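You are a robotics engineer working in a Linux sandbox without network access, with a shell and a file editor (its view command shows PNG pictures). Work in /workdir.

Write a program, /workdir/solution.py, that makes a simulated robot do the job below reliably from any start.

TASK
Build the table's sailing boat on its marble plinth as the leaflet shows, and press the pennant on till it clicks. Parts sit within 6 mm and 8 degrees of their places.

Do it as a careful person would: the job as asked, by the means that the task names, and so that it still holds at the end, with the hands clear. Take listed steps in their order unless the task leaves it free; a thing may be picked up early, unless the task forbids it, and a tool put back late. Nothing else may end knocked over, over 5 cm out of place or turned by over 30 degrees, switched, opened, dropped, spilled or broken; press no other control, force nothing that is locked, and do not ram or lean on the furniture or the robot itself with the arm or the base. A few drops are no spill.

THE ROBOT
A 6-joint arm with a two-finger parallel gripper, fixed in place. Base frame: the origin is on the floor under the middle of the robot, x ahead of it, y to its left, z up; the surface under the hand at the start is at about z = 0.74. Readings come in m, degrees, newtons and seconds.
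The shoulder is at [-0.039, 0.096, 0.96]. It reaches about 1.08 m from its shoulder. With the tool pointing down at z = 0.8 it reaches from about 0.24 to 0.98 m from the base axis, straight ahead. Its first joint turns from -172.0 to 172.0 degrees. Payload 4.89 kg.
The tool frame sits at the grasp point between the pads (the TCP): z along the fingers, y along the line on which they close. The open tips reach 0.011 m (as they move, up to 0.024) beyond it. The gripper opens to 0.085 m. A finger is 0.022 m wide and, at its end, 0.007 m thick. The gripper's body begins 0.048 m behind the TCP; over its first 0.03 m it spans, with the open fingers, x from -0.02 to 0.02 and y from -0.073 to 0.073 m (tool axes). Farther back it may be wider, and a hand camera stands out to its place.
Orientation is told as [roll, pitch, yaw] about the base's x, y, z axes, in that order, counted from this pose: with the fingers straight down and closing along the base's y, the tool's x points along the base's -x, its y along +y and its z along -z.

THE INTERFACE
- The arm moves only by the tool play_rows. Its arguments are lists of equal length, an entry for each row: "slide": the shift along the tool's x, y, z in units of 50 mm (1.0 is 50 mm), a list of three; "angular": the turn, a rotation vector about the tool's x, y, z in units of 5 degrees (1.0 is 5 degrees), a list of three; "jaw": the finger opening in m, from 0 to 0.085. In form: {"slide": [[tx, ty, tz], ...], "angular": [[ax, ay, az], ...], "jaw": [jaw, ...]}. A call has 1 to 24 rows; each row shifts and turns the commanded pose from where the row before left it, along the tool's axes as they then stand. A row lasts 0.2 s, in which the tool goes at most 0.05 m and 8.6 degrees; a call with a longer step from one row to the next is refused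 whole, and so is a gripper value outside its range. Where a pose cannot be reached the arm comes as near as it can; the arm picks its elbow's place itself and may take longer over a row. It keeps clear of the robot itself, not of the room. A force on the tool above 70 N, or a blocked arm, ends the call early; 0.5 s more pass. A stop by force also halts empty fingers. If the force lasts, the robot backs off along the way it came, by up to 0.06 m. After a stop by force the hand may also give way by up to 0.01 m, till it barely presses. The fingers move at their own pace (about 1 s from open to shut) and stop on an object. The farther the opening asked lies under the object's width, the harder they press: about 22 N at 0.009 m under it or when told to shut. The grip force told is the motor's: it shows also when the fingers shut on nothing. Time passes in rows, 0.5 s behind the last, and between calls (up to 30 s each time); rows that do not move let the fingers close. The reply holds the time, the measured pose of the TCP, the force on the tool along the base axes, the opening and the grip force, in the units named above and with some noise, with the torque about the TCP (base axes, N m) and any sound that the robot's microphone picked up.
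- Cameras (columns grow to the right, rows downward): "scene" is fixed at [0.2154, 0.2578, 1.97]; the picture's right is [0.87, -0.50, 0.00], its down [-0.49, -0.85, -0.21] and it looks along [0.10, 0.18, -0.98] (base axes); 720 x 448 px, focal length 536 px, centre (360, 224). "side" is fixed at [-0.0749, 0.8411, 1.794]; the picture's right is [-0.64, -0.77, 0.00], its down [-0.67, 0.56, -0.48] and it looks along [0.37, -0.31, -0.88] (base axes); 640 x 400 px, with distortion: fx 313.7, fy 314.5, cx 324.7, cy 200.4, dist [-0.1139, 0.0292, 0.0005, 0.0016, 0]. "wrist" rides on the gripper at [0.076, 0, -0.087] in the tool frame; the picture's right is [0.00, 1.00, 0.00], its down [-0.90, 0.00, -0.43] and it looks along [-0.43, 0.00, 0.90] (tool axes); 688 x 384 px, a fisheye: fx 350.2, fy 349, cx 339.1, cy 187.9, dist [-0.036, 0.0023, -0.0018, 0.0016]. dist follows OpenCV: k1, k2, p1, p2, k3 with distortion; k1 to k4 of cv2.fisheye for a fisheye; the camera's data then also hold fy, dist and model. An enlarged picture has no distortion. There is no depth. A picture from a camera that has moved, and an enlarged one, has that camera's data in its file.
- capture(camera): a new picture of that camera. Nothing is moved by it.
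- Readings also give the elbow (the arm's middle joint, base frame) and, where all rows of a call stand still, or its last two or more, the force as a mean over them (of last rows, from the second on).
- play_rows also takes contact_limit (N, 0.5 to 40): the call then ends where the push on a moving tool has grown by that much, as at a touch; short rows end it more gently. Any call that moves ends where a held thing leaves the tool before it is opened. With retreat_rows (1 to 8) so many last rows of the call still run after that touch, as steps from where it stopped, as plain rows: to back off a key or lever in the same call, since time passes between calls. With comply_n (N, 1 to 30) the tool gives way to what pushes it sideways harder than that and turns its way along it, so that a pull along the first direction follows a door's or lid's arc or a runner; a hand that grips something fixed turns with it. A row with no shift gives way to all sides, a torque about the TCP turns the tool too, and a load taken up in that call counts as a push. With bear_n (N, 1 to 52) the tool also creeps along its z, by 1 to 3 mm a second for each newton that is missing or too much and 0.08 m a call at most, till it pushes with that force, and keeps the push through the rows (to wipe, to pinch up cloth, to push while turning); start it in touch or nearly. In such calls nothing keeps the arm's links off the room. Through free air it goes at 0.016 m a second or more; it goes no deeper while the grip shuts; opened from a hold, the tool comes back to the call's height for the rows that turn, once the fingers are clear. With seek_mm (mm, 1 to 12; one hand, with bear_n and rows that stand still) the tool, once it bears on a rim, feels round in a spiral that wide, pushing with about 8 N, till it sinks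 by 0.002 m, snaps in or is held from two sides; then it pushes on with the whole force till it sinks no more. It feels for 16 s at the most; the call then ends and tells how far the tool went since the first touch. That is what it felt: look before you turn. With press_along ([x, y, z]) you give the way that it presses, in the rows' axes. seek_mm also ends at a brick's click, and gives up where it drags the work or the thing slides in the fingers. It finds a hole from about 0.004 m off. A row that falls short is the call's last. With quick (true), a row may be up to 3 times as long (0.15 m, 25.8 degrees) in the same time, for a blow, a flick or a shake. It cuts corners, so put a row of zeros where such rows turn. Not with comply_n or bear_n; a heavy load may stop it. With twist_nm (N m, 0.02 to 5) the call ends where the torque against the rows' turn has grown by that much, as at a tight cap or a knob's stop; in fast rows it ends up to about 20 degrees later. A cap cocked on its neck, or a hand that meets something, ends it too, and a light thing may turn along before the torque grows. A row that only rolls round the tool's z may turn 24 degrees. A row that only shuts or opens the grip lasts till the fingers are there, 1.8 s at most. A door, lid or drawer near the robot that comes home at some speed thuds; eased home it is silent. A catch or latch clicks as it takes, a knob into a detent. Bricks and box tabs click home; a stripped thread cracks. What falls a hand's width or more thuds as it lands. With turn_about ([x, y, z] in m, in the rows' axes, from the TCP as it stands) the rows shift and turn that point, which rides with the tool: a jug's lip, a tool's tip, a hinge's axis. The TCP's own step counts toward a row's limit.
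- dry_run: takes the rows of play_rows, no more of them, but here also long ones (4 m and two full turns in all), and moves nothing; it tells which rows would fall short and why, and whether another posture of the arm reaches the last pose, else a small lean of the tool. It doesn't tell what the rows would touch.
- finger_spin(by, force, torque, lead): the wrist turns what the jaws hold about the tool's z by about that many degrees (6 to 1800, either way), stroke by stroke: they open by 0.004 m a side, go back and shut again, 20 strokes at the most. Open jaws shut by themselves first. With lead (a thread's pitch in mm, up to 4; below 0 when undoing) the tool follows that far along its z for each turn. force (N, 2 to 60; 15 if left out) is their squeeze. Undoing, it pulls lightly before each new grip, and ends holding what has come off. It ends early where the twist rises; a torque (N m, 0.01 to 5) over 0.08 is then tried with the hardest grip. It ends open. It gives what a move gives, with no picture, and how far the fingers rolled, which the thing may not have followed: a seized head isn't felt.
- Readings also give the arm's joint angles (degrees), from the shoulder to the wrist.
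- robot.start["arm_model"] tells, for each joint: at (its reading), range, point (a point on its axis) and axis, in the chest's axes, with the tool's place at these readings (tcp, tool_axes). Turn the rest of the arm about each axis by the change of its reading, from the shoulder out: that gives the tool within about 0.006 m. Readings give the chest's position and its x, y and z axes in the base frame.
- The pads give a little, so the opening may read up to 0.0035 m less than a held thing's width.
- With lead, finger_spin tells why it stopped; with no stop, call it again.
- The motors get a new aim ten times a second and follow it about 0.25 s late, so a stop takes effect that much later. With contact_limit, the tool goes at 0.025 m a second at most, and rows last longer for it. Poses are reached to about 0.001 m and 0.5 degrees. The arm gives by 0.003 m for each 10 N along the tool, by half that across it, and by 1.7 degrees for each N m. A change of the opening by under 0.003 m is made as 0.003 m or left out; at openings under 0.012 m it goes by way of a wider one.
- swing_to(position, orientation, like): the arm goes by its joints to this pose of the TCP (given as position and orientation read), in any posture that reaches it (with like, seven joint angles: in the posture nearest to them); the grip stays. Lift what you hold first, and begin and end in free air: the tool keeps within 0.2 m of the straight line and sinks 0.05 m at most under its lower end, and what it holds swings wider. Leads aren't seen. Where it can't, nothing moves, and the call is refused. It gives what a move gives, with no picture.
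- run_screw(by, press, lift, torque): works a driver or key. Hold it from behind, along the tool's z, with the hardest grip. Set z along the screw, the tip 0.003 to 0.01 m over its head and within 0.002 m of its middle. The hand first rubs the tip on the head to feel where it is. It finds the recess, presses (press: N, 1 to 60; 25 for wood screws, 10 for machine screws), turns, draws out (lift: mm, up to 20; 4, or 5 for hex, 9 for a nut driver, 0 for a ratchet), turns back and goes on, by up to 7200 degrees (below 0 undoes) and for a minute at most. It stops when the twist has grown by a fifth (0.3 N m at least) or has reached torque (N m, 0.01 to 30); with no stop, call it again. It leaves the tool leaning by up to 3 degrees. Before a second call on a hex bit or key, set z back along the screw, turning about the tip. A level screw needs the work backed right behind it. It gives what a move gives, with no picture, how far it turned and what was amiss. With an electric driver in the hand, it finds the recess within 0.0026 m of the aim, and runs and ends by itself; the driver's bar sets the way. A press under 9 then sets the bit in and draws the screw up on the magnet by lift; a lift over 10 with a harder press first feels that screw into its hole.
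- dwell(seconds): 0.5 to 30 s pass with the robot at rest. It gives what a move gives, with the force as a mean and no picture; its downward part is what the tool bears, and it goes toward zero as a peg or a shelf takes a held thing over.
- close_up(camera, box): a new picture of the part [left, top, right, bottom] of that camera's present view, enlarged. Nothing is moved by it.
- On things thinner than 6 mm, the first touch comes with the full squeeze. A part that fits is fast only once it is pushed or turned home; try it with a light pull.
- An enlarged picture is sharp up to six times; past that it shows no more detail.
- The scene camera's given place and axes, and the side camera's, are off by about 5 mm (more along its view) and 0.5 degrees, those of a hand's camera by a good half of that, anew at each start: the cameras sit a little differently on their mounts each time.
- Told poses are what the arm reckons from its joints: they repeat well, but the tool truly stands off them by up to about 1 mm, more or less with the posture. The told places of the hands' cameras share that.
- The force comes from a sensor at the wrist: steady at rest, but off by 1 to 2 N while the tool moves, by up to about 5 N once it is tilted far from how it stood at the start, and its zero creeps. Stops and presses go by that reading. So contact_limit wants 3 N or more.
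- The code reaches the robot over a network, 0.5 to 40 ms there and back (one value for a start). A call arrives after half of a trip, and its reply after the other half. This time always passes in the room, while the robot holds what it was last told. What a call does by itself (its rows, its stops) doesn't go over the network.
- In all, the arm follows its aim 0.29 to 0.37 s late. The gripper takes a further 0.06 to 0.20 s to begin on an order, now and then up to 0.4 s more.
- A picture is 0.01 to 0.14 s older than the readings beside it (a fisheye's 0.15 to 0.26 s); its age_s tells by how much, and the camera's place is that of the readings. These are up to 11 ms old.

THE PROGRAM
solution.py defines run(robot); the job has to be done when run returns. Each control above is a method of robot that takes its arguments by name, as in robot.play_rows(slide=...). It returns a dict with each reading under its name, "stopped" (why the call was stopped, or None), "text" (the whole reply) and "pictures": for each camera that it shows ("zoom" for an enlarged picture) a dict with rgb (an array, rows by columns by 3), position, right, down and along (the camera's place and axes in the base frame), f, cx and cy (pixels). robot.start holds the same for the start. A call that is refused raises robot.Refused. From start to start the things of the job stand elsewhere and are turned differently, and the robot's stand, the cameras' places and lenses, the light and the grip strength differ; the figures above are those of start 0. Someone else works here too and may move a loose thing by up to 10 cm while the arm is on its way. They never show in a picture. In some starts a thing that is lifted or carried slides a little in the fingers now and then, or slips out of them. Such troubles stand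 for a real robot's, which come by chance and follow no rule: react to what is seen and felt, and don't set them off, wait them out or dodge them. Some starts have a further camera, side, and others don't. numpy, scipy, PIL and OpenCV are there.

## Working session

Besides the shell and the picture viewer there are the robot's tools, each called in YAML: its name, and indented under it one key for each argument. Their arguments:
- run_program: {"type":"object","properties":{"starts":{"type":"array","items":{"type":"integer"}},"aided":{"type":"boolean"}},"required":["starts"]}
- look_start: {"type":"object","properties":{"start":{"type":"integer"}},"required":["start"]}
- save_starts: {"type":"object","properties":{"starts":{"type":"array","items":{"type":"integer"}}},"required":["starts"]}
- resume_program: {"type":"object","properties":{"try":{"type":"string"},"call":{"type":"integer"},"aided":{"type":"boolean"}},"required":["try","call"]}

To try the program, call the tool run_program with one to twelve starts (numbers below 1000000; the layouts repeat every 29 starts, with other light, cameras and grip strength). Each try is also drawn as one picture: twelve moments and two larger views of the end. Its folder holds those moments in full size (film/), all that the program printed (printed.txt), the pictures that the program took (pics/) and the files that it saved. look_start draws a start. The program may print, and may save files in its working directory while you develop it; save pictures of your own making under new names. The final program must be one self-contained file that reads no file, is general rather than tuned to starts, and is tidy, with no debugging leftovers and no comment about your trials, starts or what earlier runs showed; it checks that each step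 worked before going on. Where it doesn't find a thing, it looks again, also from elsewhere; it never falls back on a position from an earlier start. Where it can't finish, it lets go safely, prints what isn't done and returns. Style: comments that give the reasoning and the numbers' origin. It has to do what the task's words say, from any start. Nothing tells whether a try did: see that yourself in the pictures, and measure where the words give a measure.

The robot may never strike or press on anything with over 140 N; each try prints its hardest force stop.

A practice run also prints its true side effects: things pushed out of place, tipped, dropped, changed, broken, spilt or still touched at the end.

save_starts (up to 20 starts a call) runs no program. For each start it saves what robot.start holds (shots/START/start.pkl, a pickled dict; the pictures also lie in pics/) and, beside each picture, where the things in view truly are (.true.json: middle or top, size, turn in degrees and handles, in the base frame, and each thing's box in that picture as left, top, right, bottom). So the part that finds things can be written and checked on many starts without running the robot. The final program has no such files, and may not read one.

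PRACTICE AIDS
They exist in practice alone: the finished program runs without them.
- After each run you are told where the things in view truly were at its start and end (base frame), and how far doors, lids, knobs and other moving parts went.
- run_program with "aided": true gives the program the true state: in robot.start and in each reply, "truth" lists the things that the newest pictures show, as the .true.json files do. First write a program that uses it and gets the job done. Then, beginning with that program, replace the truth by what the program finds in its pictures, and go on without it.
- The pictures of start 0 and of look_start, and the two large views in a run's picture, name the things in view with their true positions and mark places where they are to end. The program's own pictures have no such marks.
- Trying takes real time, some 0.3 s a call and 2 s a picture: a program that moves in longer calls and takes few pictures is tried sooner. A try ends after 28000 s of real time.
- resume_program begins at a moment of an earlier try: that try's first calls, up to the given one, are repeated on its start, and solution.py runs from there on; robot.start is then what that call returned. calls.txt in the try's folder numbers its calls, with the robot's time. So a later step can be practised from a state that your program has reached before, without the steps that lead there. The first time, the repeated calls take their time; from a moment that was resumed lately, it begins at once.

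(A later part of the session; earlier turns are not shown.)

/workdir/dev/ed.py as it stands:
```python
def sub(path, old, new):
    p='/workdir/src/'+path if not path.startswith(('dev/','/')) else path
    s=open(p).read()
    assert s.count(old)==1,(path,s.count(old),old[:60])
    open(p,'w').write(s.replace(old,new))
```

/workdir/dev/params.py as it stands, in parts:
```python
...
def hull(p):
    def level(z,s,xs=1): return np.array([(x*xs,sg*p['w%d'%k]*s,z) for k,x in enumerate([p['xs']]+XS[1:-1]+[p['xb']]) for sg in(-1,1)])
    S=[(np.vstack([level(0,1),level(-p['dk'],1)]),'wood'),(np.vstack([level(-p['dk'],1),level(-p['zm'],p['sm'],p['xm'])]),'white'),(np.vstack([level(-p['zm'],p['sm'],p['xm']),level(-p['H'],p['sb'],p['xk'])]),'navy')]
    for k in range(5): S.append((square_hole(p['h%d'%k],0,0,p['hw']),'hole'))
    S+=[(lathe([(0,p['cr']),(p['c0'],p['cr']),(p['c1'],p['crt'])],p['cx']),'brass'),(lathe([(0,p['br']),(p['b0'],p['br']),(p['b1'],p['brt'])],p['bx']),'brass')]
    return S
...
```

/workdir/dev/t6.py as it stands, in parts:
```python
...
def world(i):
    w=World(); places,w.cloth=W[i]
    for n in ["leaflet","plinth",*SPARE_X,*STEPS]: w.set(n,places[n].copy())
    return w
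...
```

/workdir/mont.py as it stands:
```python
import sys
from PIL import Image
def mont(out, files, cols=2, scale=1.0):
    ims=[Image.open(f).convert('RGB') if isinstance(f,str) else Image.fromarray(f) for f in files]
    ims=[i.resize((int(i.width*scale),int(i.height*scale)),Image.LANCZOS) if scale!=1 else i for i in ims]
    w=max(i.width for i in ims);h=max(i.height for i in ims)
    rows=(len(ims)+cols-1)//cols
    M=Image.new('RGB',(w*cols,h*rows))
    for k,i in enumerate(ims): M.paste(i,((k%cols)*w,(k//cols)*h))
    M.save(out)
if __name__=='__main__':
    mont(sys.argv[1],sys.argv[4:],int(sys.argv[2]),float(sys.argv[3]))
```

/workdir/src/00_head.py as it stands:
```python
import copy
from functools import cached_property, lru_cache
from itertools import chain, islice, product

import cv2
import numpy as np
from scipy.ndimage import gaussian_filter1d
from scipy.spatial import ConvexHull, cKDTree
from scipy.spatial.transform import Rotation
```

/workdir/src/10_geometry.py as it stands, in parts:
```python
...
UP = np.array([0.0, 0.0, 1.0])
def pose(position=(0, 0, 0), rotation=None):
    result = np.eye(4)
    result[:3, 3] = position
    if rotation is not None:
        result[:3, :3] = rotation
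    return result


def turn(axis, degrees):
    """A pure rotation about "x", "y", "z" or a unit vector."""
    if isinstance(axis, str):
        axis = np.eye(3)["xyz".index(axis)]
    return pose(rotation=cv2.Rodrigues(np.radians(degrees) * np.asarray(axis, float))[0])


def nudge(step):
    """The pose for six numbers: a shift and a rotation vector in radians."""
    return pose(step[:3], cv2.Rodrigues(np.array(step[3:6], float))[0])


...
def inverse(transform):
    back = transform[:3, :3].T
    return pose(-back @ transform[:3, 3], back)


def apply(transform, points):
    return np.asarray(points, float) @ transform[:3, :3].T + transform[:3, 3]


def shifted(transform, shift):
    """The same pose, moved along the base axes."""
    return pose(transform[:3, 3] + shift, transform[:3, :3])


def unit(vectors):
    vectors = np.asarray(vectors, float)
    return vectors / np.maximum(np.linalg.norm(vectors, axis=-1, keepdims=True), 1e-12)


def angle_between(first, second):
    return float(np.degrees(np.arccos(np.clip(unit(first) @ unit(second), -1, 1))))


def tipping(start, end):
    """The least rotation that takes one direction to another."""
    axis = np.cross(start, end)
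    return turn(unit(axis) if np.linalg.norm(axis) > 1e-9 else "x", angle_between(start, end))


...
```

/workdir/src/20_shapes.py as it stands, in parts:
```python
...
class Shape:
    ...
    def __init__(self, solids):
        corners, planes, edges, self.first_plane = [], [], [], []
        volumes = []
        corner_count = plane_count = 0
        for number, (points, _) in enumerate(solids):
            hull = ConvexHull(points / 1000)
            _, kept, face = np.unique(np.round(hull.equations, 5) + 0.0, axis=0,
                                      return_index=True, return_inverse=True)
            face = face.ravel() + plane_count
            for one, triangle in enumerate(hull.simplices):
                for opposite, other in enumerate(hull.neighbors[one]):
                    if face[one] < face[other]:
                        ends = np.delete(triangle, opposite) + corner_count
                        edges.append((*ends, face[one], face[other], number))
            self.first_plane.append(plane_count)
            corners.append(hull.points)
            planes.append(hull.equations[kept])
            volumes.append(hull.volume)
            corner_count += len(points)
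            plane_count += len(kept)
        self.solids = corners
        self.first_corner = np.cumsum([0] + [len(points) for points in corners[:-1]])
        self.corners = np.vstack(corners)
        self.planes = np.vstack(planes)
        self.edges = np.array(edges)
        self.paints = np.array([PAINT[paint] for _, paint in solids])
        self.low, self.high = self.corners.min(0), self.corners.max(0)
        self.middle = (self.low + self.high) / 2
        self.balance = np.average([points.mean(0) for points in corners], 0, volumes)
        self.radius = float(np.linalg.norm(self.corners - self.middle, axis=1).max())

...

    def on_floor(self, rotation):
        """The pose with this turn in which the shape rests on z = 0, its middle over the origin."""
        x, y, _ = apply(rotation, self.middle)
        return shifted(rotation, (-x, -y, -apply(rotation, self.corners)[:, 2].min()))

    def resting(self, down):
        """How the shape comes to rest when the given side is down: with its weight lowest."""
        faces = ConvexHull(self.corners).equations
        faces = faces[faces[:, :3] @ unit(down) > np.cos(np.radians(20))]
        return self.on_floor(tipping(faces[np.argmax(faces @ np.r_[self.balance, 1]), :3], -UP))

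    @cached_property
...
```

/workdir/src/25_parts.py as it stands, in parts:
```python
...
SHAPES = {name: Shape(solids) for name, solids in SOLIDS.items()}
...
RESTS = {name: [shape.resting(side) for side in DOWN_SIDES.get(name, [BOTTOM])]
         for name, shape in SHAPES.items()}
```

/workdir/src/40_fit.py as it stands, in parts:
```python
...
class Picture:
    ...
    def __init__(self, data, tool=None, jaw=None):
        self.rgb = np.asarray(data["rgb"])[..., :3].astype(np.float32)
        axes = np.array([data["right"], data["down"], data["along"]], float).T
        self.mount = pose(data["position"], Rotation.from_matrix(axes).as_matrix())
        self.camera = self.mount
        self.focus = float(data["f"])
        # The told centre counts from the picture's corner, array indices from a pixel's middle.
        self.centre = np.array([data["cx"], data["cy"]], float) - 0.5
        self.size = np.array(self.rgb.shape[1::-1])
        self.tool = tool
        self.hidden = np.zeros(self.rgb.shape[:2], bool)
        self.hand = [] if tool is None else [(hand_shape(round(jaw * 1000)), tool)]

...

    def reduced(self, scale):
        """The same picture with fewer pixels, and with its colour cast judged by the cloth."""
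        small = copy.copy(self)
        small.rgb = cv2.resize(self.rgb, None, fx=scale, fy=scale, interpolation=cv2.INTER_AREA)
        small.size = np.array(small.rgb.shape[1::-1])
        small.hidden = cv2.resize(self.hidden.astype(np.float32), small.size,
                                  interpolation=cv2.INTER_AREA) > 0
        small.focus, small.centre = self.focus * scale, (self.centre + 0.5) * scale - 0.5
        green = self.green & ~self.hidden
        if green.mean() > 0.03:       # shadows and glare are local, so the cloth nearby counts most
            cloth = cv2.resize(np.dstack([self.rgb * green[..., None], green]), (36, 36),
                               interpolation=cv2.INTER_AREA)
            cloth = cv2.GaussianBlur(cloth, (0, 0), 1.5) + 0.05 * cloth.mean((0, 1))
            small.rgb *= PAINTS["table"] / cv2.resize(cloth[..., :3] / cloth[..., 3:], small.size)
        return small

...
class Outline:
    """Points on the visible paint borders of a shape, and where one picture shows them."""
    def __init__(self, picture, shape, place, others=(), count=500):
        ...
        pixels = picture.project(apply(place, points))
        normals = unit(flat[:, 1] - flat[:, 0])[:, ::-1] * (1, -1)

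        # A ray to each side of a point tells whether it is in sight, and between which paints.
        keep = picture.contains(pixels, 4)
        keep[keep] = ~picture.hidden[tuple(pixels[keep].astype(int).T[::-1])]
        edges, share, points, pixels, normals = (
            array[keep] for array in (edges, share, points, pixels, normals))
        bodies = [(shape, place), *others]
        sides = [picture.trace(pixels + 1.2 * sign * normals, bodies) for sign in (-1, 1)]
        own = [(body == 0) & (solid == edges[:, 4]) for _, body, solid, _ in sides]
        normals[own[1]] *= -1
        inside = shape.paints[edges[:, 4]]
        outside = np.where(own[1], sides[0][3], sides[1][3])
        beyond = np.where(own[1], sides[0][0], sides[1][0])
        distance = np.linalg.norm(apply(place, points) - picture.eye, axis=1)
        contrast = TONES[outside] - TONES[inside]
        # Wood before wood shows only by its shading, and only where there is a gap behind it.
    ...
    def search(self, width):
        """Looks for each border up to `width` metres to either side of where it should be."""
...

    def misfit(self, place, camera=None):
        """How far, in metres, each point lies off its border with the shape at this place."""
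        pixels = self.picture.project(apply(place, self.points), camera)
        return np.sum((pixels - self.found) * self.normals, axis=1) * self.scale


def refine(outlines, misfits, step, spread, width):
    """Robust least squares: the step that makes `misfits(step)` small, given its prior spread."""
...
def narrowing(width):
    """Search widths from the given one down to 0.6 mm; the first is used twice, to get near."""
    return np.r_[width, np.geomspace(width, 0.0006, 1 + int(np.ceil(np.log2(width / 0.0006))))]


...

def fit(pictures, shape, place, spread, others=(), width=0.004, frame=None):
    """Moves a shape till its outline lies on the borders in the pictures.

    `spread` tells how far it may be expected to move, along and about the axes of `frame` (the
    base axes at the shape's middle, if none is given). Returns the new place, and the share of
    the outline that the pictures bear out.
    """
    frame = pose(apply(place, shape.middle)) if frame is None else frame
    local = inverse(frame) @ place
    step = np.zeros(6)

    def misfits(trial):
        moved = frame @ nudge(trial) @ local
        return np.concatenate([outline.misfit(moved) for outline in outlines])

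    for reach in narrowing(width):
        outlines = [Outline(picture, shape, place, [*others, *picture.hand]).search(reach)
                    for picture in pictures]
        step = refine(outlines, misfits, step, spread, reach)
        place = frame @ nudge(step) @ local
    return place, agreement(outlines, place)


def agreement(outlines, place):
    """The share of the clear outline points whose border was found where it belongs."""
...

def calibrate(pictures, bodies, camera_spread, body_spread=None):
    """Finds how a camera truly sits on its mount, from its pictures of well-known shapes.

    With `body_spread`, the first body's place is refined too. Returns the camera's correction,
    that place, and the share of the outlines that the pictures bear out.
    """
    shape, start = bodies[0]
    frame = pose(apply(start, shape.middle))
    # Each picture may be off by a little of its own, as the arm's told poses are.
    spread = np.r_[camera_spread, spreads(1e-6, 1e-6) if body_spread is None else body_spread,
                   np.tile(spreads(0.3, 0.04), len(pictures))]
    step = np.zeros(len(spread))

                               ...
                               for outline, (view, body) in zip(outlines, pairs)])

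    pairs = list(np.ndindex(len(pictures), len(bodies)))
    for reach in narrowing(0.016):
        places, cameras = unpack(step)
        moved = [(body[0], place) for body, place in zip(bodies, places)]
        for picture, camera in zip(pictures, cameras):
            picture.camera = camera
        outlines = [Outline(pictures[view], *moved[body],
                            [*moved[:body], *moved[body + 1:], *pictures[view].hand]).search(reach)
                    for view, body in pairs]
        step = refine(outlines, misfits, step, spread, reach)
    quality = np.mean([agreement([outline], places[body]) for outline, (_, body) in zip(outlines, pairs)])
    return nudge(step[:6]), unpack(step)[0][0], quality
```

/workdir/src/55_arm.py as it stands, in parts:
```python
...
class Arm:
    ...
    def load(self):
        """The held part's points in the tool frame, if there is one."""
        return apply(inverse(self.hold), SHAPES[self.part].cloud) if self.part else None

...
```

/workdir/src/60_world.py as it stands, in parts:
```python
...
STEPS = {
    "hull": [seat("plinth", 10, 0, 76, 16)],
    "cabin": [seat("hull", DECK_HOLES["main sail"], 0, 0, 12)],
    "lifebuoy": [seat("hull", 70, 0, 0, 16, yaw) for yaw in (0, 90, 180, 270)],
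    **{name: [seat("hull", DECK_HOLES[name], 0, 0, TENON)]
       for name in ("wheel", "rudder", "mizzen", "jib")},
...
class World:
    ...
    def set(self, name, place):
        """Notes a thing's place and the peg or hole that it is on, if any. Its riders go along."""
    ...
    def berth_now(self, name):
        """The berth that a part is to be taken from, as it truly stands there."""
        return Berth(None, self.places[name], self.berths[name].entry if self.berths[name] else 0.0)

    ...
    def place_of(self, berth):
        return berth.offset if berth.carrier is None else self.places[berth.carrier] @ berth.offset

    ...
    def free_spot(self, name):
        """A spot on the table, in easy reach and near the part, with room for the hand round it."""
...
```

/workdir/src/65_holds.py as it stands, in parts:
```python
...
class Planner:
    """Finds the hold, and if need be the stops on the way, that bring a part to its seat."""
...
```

```bash
cd /workdir; cat > dev/t7.py <<'E'
# planner test for fallen parts:  t7.py start name [name...]
from t6 import *
def route(w,name):
    out=[]
    for leg in range(5):
        P=Planner(w,name); src=w.berth_now(name)
        try: idx,berth=P.route(src)
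        except Trouble as e: return out+['FAIL']
        h=P.tools[idx]
        lean=[round(angle_between((w.place_of(b)@h)[:3,2],-UP)) for b in (src,berth)]
        out.append(f"{berth.carrier} w{P.widths[idx]*1000:.0f} {lean}")
        w.set(name,w.place_of(berth))
        if berth in STEPS[name]: return out
    return out+['LOOP']
if __name__=='__main__':
  i=int(sys.argv[1]); rng=np.random.default_rng(i)
  for name in sys.argv[2:]:
    for k,rest in enumerate(RESTS[name]):
        for rep in range(2):
            w=world(i)
            for n in STEPS:
                if n==name: break
                w.set(n,w.place_of(STEPS[n][0]))
            spot=w.free_spot(name); w.set(name,pose(spot)@turn('z',rng.uniform(0,360))@rest)
            t=time.process_time(); r=route(w,name)
            print(name,k,np.round(-rest[2,:3],2),r,f'{time.process_time()-t:.1f}s',flush=True)
E
cd dev; (timeout 500 python t7.py 1 mizzen jib "main sail" pennant > ../v/t7a.txt &  timeout 500 python t7.py 1 hull cabin wheel rudder lifebuoy > ../v/t7b.txt; wait); cat ../v/t7a.txt ../v/t7b.txt
```

```text
mizzen 0 [-0.04  1.    0.  ] ['FAIL'] 1.0s
mizzen 0 [-0.04  1.    0.  ] ['FAIL'] 0.6s
mizzen 1 [-0.04 -1.    0.  ] ['FAIL'] 0.6s
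mizzen 1 [-0.04 -1.    0.  ] ['FAIL'] 0.6s
jib 0 [-0.03  1.   -0.  ] ['FAIL'] 1.0s
jib 0 [-0.03  1.   -0.  ] ['FAIL'] 0.5s
jib 1 [-0.03 -1.    0.  ] ['FAIL'] 0.5s
jib 1 [-0.03 -1.    0.  ] ['FAIL'] 0.5s
main sail 0 [-0.03  1.   -0.  ] ['fittings block w8 [30, 60]', 'hull w11 [0, 0]'] 0.7s
main sail 0 [-0.03  1.   -0.  ] ['fittings block w8 [30, 60]', 'hull w11 [0, 0]'] 0.2s
main sail 1 [-0.03 -1.   -0.  ] ['fittings block w8 [30, 60]', 'hull w11 [0, 0]'] 0.2s
main sail 1 [-0.03 -1.   -0.  ] ['fittings block w8 [30, 60]', 'hull w11 [0, 0]'] 0.2s
pennant 0 [-0. -0. -1.] ['main sail w15 [0, 0]'] 0.1s
pennant 0 [-0. -0. -1.] ['main sail w15 [0, 0]'] 0.0s
pennant 1 [-0. -0.  1.] ['FAIL'] 0.1s
pennant 1 [-0. -0.  1.] ['FAIL'] 0.1s
pennant 2 [-0.16  0.99  0.  ] ['FAIL'] 0.1s
pennant 2 [-0.16  0.99  0.  ] ['FAIL'] 0.2s
pennant 3 [-0.16 -0.99  0.  ] ['FAIL'] 0.1s
pennant 3 [-0.16 -0.99  0.  ] ['FAIL'] 0.1s
hull 0 [-0. -0. -1.] ['plinth w58 [0, 0]'] 1.2s
hull 0 [-0. -0. -1.] ['plinth w58 [0, 0]'] 0.0s
hull 1 [ 0.02  0.91 -0.41] ['FAIL'] 0.1s
hull 1 [ 0.02  0.91 -0.41] ['FAIL'] 0.1s
hull 2 [ 0.02 -0.91 -0.41] ['FAIL'] 0.1s
hull 2 [ 0.02 -0.91 -0.41] ['FAIL'] 0.1s
hull 3 [-0.04  0.33  0.94] ['FAIL'] 0.1s
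hull 3 [-0.04  0.33  0.94] ['FAIL'] 0.1s
cabin 0 [-0. -0. -1.] ['hull w36 [0, 0]'] 0.1s
cabin 0 [-0. -0. -1.] ['hull w36 [0, 0]'] 0.0s
cabin 1 [-0. -0.  1.] ['None w78 [50, 40]', 'hull w78 [50, 40]'] 0.2s
cabin 1 [-0. -0.  1.] ['None w78 [40, 50]', 'hull w78 [50, 40]'] 0.2s
cabin 2 [-0.  1. -0.] ['hull w78 [50, 40]'] 0.0s
cabin 2 [-0.  1. -0.] ['hull w78 [30, 60]'] 0.0s
cabin 3 [-0. -1. -0.] ['None w78 [30, 60]', 'hull w36 [0, 0]'] 0.3s
cabin 3 [-0. -1. -0.] ['hull w78 [40, 50]'] 0.0s
wheel 0 [ 1. -0. -0.] ['hull w32 [50, 45]'] 0.2s
wheel 0 [ 1. -0. -0.] ['hull w32 [50, 45]'] 0.0s
wheel 1 [-0.99 -0.03 -0.17] ['FAIL'] 1.9s
wheel 1 [-0.99 -0.03 -0.17] ['FAIL'] 1.9s
wheel 2 [ 0.14  0.96 -0.25] ['hull w16 [27, 50]'] 0.2s
wheel 2 [ 0.14  0.96 -0.25] ['hull w16 [56, 20]'] 0.1s
wheel 3 [ 0.14 -0.96 -0.25] ['hull w16 [27, 50]'] 0.1s
wheel 3 [ 0.14 -0.96 -0.25] ['hull w16 [27, 50]'] 0.1s
rudder 0 [-0.    1.   -0.09] ['None w42 [45, 42]', 'hull w12 [15, 0]'] 0.4s
rudder 0 [-0.    1.   -0.09] ['None w42 [35, 52]', 'hull w12 [15, 0]'] 0.3s
rudder 1 [-0.   -1.   -0.09] ['None w42 [35, 52]', 'hull w12 [15, 0]'] 0.2s
rudder 1 [-0.   -1.   -0.09] ['None w42 [35, 52]', 'hull w12 [15, 0]'] 0.3s
rudder 2 [ 0.25 -0.   -0.97] ['hull w42 [15, 0]'] 0.0s
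rudder 2 [ 0.25 -0.   -0.97] ['hull w12 [15, 0]'] 0.0s
rudder 3 [-0. -0.  1.] ['None w12 [0, 0]', 'None w12 [60, 41]', 'hull w12 [49, 30]'] 0.9s
rudder 3 [-0. -0.  1.] ['None w12 [40, 61]', 'hull w12 [49, 30]'] 0.3s
rudder 4 [ 0.98 -0.   -0.18] ['hull w12 [49, 30]'] 0.0s
rudder 4 [ 0.98 -0.   -0.18] ['hull w12 [49, 30]'] 0.0s
lifebuoy 0 [-0. -0. -1.] ['hull w36 [0, 0]'] 0.3s
lifebuoy 0 [-0. -0. -1.] ['hull w36 [0, 0]'] 0.1s
```

```bash
cd /workdir; ls runs/016_start1/film; python - <<'E'
import cv2,glob,json
f=sorted(glob.glob('/workdir/runs/016_start1/film/*'))
print(f[-3:])
for n in ['002_start0','003_start0']:
    for j in sorted(glob.glob(f'/workdir/runs/{n}/pics/*.json'))[:14]:
        d=json.load(open(j)); print(j[-24:],d.get('position'),d.get('along'),d.get('f'),d.get('cx'),d.get('cy'))
E
python mont.py v/a.png 3 0.6 runs/016_start1/f191*.jpg runs/016_start1/f192*.jpg runs/016_start1/f194*.jpg runs/016_start1/f068*.jpg runs/016_start1/f074*.jpg runs/016_start1/f163*.jpg
```

```text
00_0s.png
01_67s.png
02_112s.png
03_192s.png
04_272s.png
05_397s.png
06_544s.png
07_632s.png
08_724s.png
09_863s.png
10_1050s.png
11_1225s.png
['/workdir/runs/016_start1/film/09_863s.png', '/workdir/runs/016_start1/film/10_1050s.png', '/workdir/runs/016_start1/film/11_1225s.png']
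art0/pics/000_scene.json [0.2154, 0.2578, 1.97] [0.1049, 0.1821, -0.9777] 535.7 360.0 224.0
tart0/pics/000_side.json [-0.0749, 0.8411, 1.794] [0.3692, -0.3094, -0.8763] 313.7 324.7 200.4
art0/pics/000_wrist.json [0.1917, 0.4094, 1.0946] [0.4298, -0.0005, -0.9029] 350.2 339.1 187.9
tart0/pics/001_zoom.json [0.2154, 0.2578, 1.97] [0.1049, 0.1821, -0.9777] 1454.5 47.8 608.2
tart0/pics/002_zoom.json [0.2154, 0.2578, 1.97] [0.1049, 0.1821, -0.9777] 3199.9 -58.1 1338.0
tart0/pics/003_zoom.json [0.2154, 0.2578, 1.97] [0.1049, 0.1821, -0.9777] 3199.9 -655.5 1218.6
tart0/pics/004_zoom.json [0.2154, 0.2578, 1.97] [0.1049, 0.1821, -0.9777] 3199.9 31.5 1099.1
tart0/pics/005_zoom.json [0.2154, 0.2578, 1.97] [0.1049, 0.1821, -0.9777] 3199.9 -536.0 979.6
tart0/pics/006_zoom.json [0.2154, 0.2578, 1.97] [0.1049, 0.1821, -0.9777] 3199.9 31.5 860.2
tart0/pics/007_zoom.json [0.2154, 0.2578, 1.97] [0.1049, 0.1821, -0.9777] 3199.9 -416.5 770.6
tart0/pics/008_zoom.json [0.2154, 0.2578, 1.97] [0.1049, 0.1821, -0.9777] 2755.0 642.9 638.0
tart0/pics/009_zoom.json [0.2154, 0.2578, 1.97] [0.1049, 0.1821, -0.9777] 2999.9 1284.0 386.4
tart0/pics/010_zoom.json [0.2154, 0.2578, 1.97] [0.1049, 0.1821, -0.9777] 1599.9 -267.2 161.3
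art0/pics/000_scene.json [0.2154, 0.2578, 1.97] [0.1049, 0.1821, -0.9777] 535.7 360.0 224.0
tart0/pics/000_side.json [-0.0749, 0.8411, 1.794] [0.3692, -0.3094, -0.8763] 313.7 324.7 200.4
art0/pics/000_wrist.json [0.1917, 0.4094, 1.0946] [0.4298, -0.0005, -0.9029] 350.2 339.1 187.9
tart0/pics/004_zoom.json [0.2746, 0.2763, 0.9429] [0.5461, 0.5391, -0.6413] 637.6 342.9 341.9
art0/pics/005_wrist.json [0.2745, 0.2763, 0.9429] [0.5461, 0.5391, -0.6412] 350.2 339.1 187.9
tart0/pics/006_zoom.json [0.2745, 0.2763, 0.9429] [0.5461, 0.5392, -0.6412] 808.8 -409.2 4.7
```

View /workdir/v/a.png

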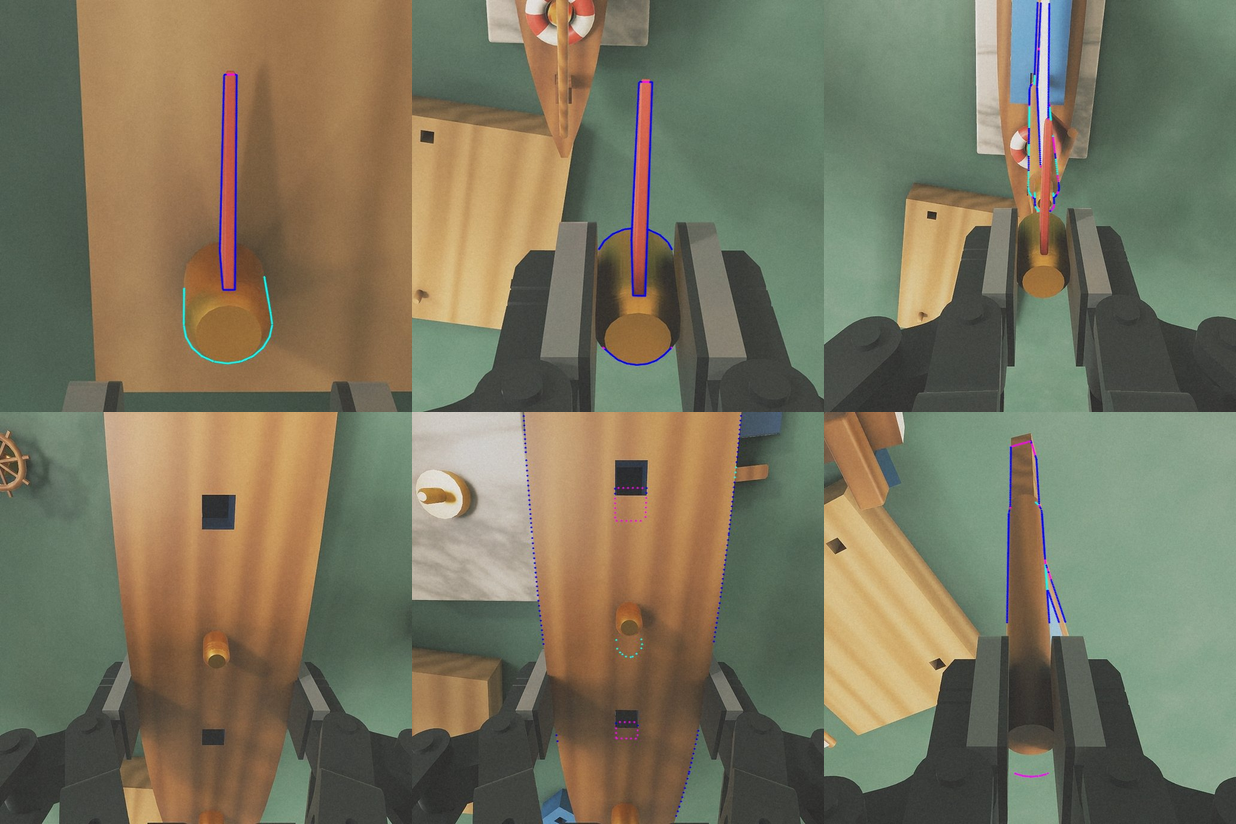

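```bash
cd /workdir; cp -r src src_016; cd dev; python - <<'E'
from ed import sub
sub('00_head.py','import copy\n','import copy\nfrom collections import namedtuple\n')
sub('40_fit.py','''        self.tool = tool
        self.hidden''','''        self.play = 0.0       # how far the camera may be from where it is thought to be
        self.hidden''')
sub('40_fit.py','''    def reduced(self, scale):''','''    def seen_from(self, camera):
        moved = copy.copy(self)
        moved.camera = camera
        return moved

    def reduced(self, scale):''')
s=open('../src/40_fit.py').read()
a=s.index('def fit(pictures'); b=s.index('def calibrate(')
s=s[:a]+'''class Fit(namedtuple("Fit", "place support doubt")):
    """A fitted place, with how far the pictures speak for it and against it (each 0 to 1)."""

    @property
    def merit(self):
        return self.support - self.doubt


def fit(pictures, shape, place, spread, others=(), width=0.004, frame=None):
    """Moves a shape till its outline lies on the borders in the pictures.

    `spread` tells how far it may be expected to move, along and about the axes of `frame` (the
    base axes at the shape's middle, if none is given).
    """
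    frame = pose(apply(place, shape.middle)) if frame is None else frame
    local = inverse(frame) @ place
    step = np.zeros(8)        # the last two numbers shift a camera within its play

    def unpack(trial):
        return frame @ nudge(trial) @ local, [
            picture.camera @ pose(np.r_[trial[6:], 0] * picture.play) for picture in pictures]

    def misfits(trial):
        moved, cameras = unpack(trial)
        return np.concatenate([one.misfit(moved, camera) for one, camera in zip(outlines, cameras)])

    for reach in narrowing(width):
        place, cameras = unpack(step)
        outlines = [Outline(picture.seen_from(camera), shape, place, others).search(reach)
                    for picture, camera in zip(pictures, cameras)]
        step = refine(outlines, misfits, step, np.r_[spread, 1, 1], reach)
    return Fit(unpack(step)[0], *judge(outlines, misfits(step)))


def judge(outlines, misfit):
    """The shares of the clear outline points that were found where they belong, and were not.

    A handful of points proves nothing either way. Long sides match wherever a thing lies along
    them, so the doubt is also taken among the few borders that run across them.
    """
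    clear = np.concatenate([~outline.faint for outline in outlines])
    scale = np.concatenate([outline.scale for outline in outlines])
    weight = np.concatenate([outline.weight for outline in outlines])
    found = weight * (np.abs(misfit) < np.maximum(0.0004, scale))
    across = np.concatenate([outline.across() for outline in outlines]) * clear
    return (found @ clear / (clear.sum() + 10),
            max((1 - found) @ clear / (clear.sum() + 10), (1 - found) @ across / (across.sum() + 5)))


'''+s[b:]
s=s.replace('''        outlines = [Outline(pictures[view], *moved[body],
                            [*moved[:body], *moved[body + 1:], *pictures[view].hand]).search(reach)
                    for view, body in pairs]
''','''        outlines = [Outline(pictures[view], *moved[body], moved[:body] + moved[body + 1:])
                    .search(reach) for view, body in pairs]
''')
s=s.replace('''    quality = np.mean([agreement([outline], places[body]) for outline, (_, body) in zip(outlines, pairs)])
    return nudge(step[:6]), unpack(step)[0][0], quality
''','''    return nudge(step[:6]), Fit(unpack(step)[0][0], *judge(outlines, misfits(step)))
''')
s=s.replace('''Returns the camera's correction,
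    that place, and the share of the outlines that the pictures bear out.''','''Returns the camera's correction
    and that body's fit.''')
s=s.replace("bodies = [(shape, place), *others]\n        sides","bodies = [(shape, place), *others, *picture.hand]\n        sides")
s=s.replace('''    def misfit(self, place, camera=None):''','''    def across(self):
        """For each point, how nearly its border runs across the main run of the clear ones."""
        normals = self.normals[~self.faint]
        return (self.normals @ np.linalg.eigh(normals.T @ normals)[1][:, 0]) ** 2

    def misfit(self, place, camera=None):''')
open('../src/40_fit.py','w').write(s)

# rests
sub('20_shapes.py','''        """How the shape comes to rest when the given side is down: with its weight lowest."""
        faces = ConvexHull(self.corners).equations
        faces = faces[faces[:, :3] @ unit(down) > np.cos(np.radians(20))]
        return self.on_floor(tipping(faces[np.argmax(faces @ np.r_[self.balance, 1]), :3], -UP))
''','''        """The pose on z = 0 in which the given direction of the shape points down."""
        rotation = tipping(down, -UP)
        x, y, _ = apply(rotation, self.middle)
        return shifted(rotation, (-x, -y, -apply(rotation, self.corners)[:, 2].min()))
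''')
sub('20_shapes.py','''    def on_floor(self, rotation):
        """The pose with this turn in which the shape rests on z = 0, its middle over the origin."""
        x, y, _ = apply(rotation, self.middle)
        return shifted(rotation, (-x, -y, -apply(rotation, self.corners)[:, 2].min()))

''','')
sub('20_shapes.py','        volumes = []\n','')
sub('20_shapes.py','            volumes.append(hull.volume)\n','')
sub('20_shapes.py','        self.balance = np.average([points.mean(0) for points in corners], 0, volumes)\n','')
E
cat > rests.py <<'E'
from lib import *
# stable faces of each part's convex hull
for n in STEPS:
    sh=SHAPES[n]; vols=[ConvexHull(p).volume for p in sh.solids]
    com=np.average([p.mean(0) for p in sh.solids],0,vols)
    H=ConvexHull(sh.corners); eq=H.equations
    # basin sizes: descend from random directions
    rng=np.random.default_rng(0); D=unit(rng.normal(size=(1500,3))); V=sh.corners[H.vertices]-com
    for it in range(1500):
        s=(D@V.T); p=V[s.argmax(1)]; g=p-(p*D).sum(1)[:,None]*D
        D=unit(D-g/sh.radius*0.04*(1-it/1520))
    out=[]
    for d in D:
        for o in out:
            if angle_between(o[0],d)<5: o[1]+=1;break
        else: out.append([d,1])
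    print(n,com*1000)
    for d,c in sorted(out,key=lambda o:-o[1]):
        if c>8: print('   ',d,c/15,round((V@d).max()*1000,1))
E
python rests.py
```

```text
hull [  0.179   0.    -21.013]
    [ 0. -0. -1.] 20.6 25.0
    [ 0.023  0.91  -0.414] 14.4 26.9
    [-0.026 -0.439  0.898] 12.866666666666667 33.2
    [ 0.03  -0.997 -0.066] 12.333333333333334 27.4
    [ 0.023 -0.91  -0.414] 12.333333333333334 26.9
    [-0.019  0.472  0.882] 12.0 33.2
    [ 0.03   0.997 -0.066] 11.333333333333334 27.4
    [-0.041 -0.007  0.999] 3.6666666666666665 34.3
cabin [-22.999   0.      9.999]
    [-0.  0.  1.] 33.0 10.0
    [-0.  0. -1.] 32.0 10.0
    [0. 1. 0.] 14.733333333333333 18.0
    [-0. -1.  0.] 14.066666666666666 18.0
    [ 1. -0.  0.] 3.2 39.0
    [-1.  0. -0.] 3.0 39.0
lifebuoy [-0.  -0.   5.3]
    [-0. -0. -1.] 50.2 5.2
    [ 0. -0.  1.] 49.8 5.2
wheel [-1.459 -0.     9.505]
    [-0.985 -0.033 -0.168] 37.2 8.0
    [ 1. -0.  0.] 25.8 7.5
    [ 0.662  0.75  -0.   ] 18.8 9.1
    [ 0.662 -0.75   0.   ] 18.0 9.1
rudder [-14.91   -0.      0.285]
    [ 0.     0.996 -0.093] 42.06666666666667 5.9
    [-0.    -0.996 -0.092] 41.266666666666666 5.9
    [-0. -0.  1.] 7.866666666666666 14.7
    [ 0.983 -0.    -0.183] 4.0 22.4
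    [-0.961  0.     0.275] 3.6666666666666665 22.0
    [ 0.251 -0.    -0.968] 1.1333333333333333 26.1
mizzen [-9.5    0.    51.937]
    [-0.04   0.999  0.   ] 47.733333333333334 5.1
    [-0.04  -0.999  0.   ] 47.666666666666664 5.1
    [ 0.12  -0.993 -0.   ] 1.0 6.6
    [ 0.822 -0.57   0.001] 0.8 13.4
jib [-34.61   -0.     53.925]
    [-0.026 -1.    -0.   ] 50.0 3.2
    [-0.027  1.     0.   ] 49.266666666666666 3.2
main sail [-18.434   0.     80.586]
    [-0.026 -1.     0.   ] 49.733333333333334 5.0
    [-0.026  1.     0.   ] 49.06666666666667 5.0
pennant [-2.411  0.    13.301]
    [-0.156 -0.988 -0.   ] 32.4 7.0
    [-0.156  0.988 -0.   ] 31.6 7.0
    [ 0. -0.  1.] 14.333333333333334 8.7
    [-0. -0. -1.] 10.866666666666667 13.3
    [ 0.988 -0.156  0.   ] 2.8 9.8
    [ 0.891  0.454 -0.   ] 2.3333333333333335 9.6
    [ 0.891 -0.454 -0.   ] 2.2666666666666666 9.6
    [0.988 0.156 0.   ] 1.8 9.8
```

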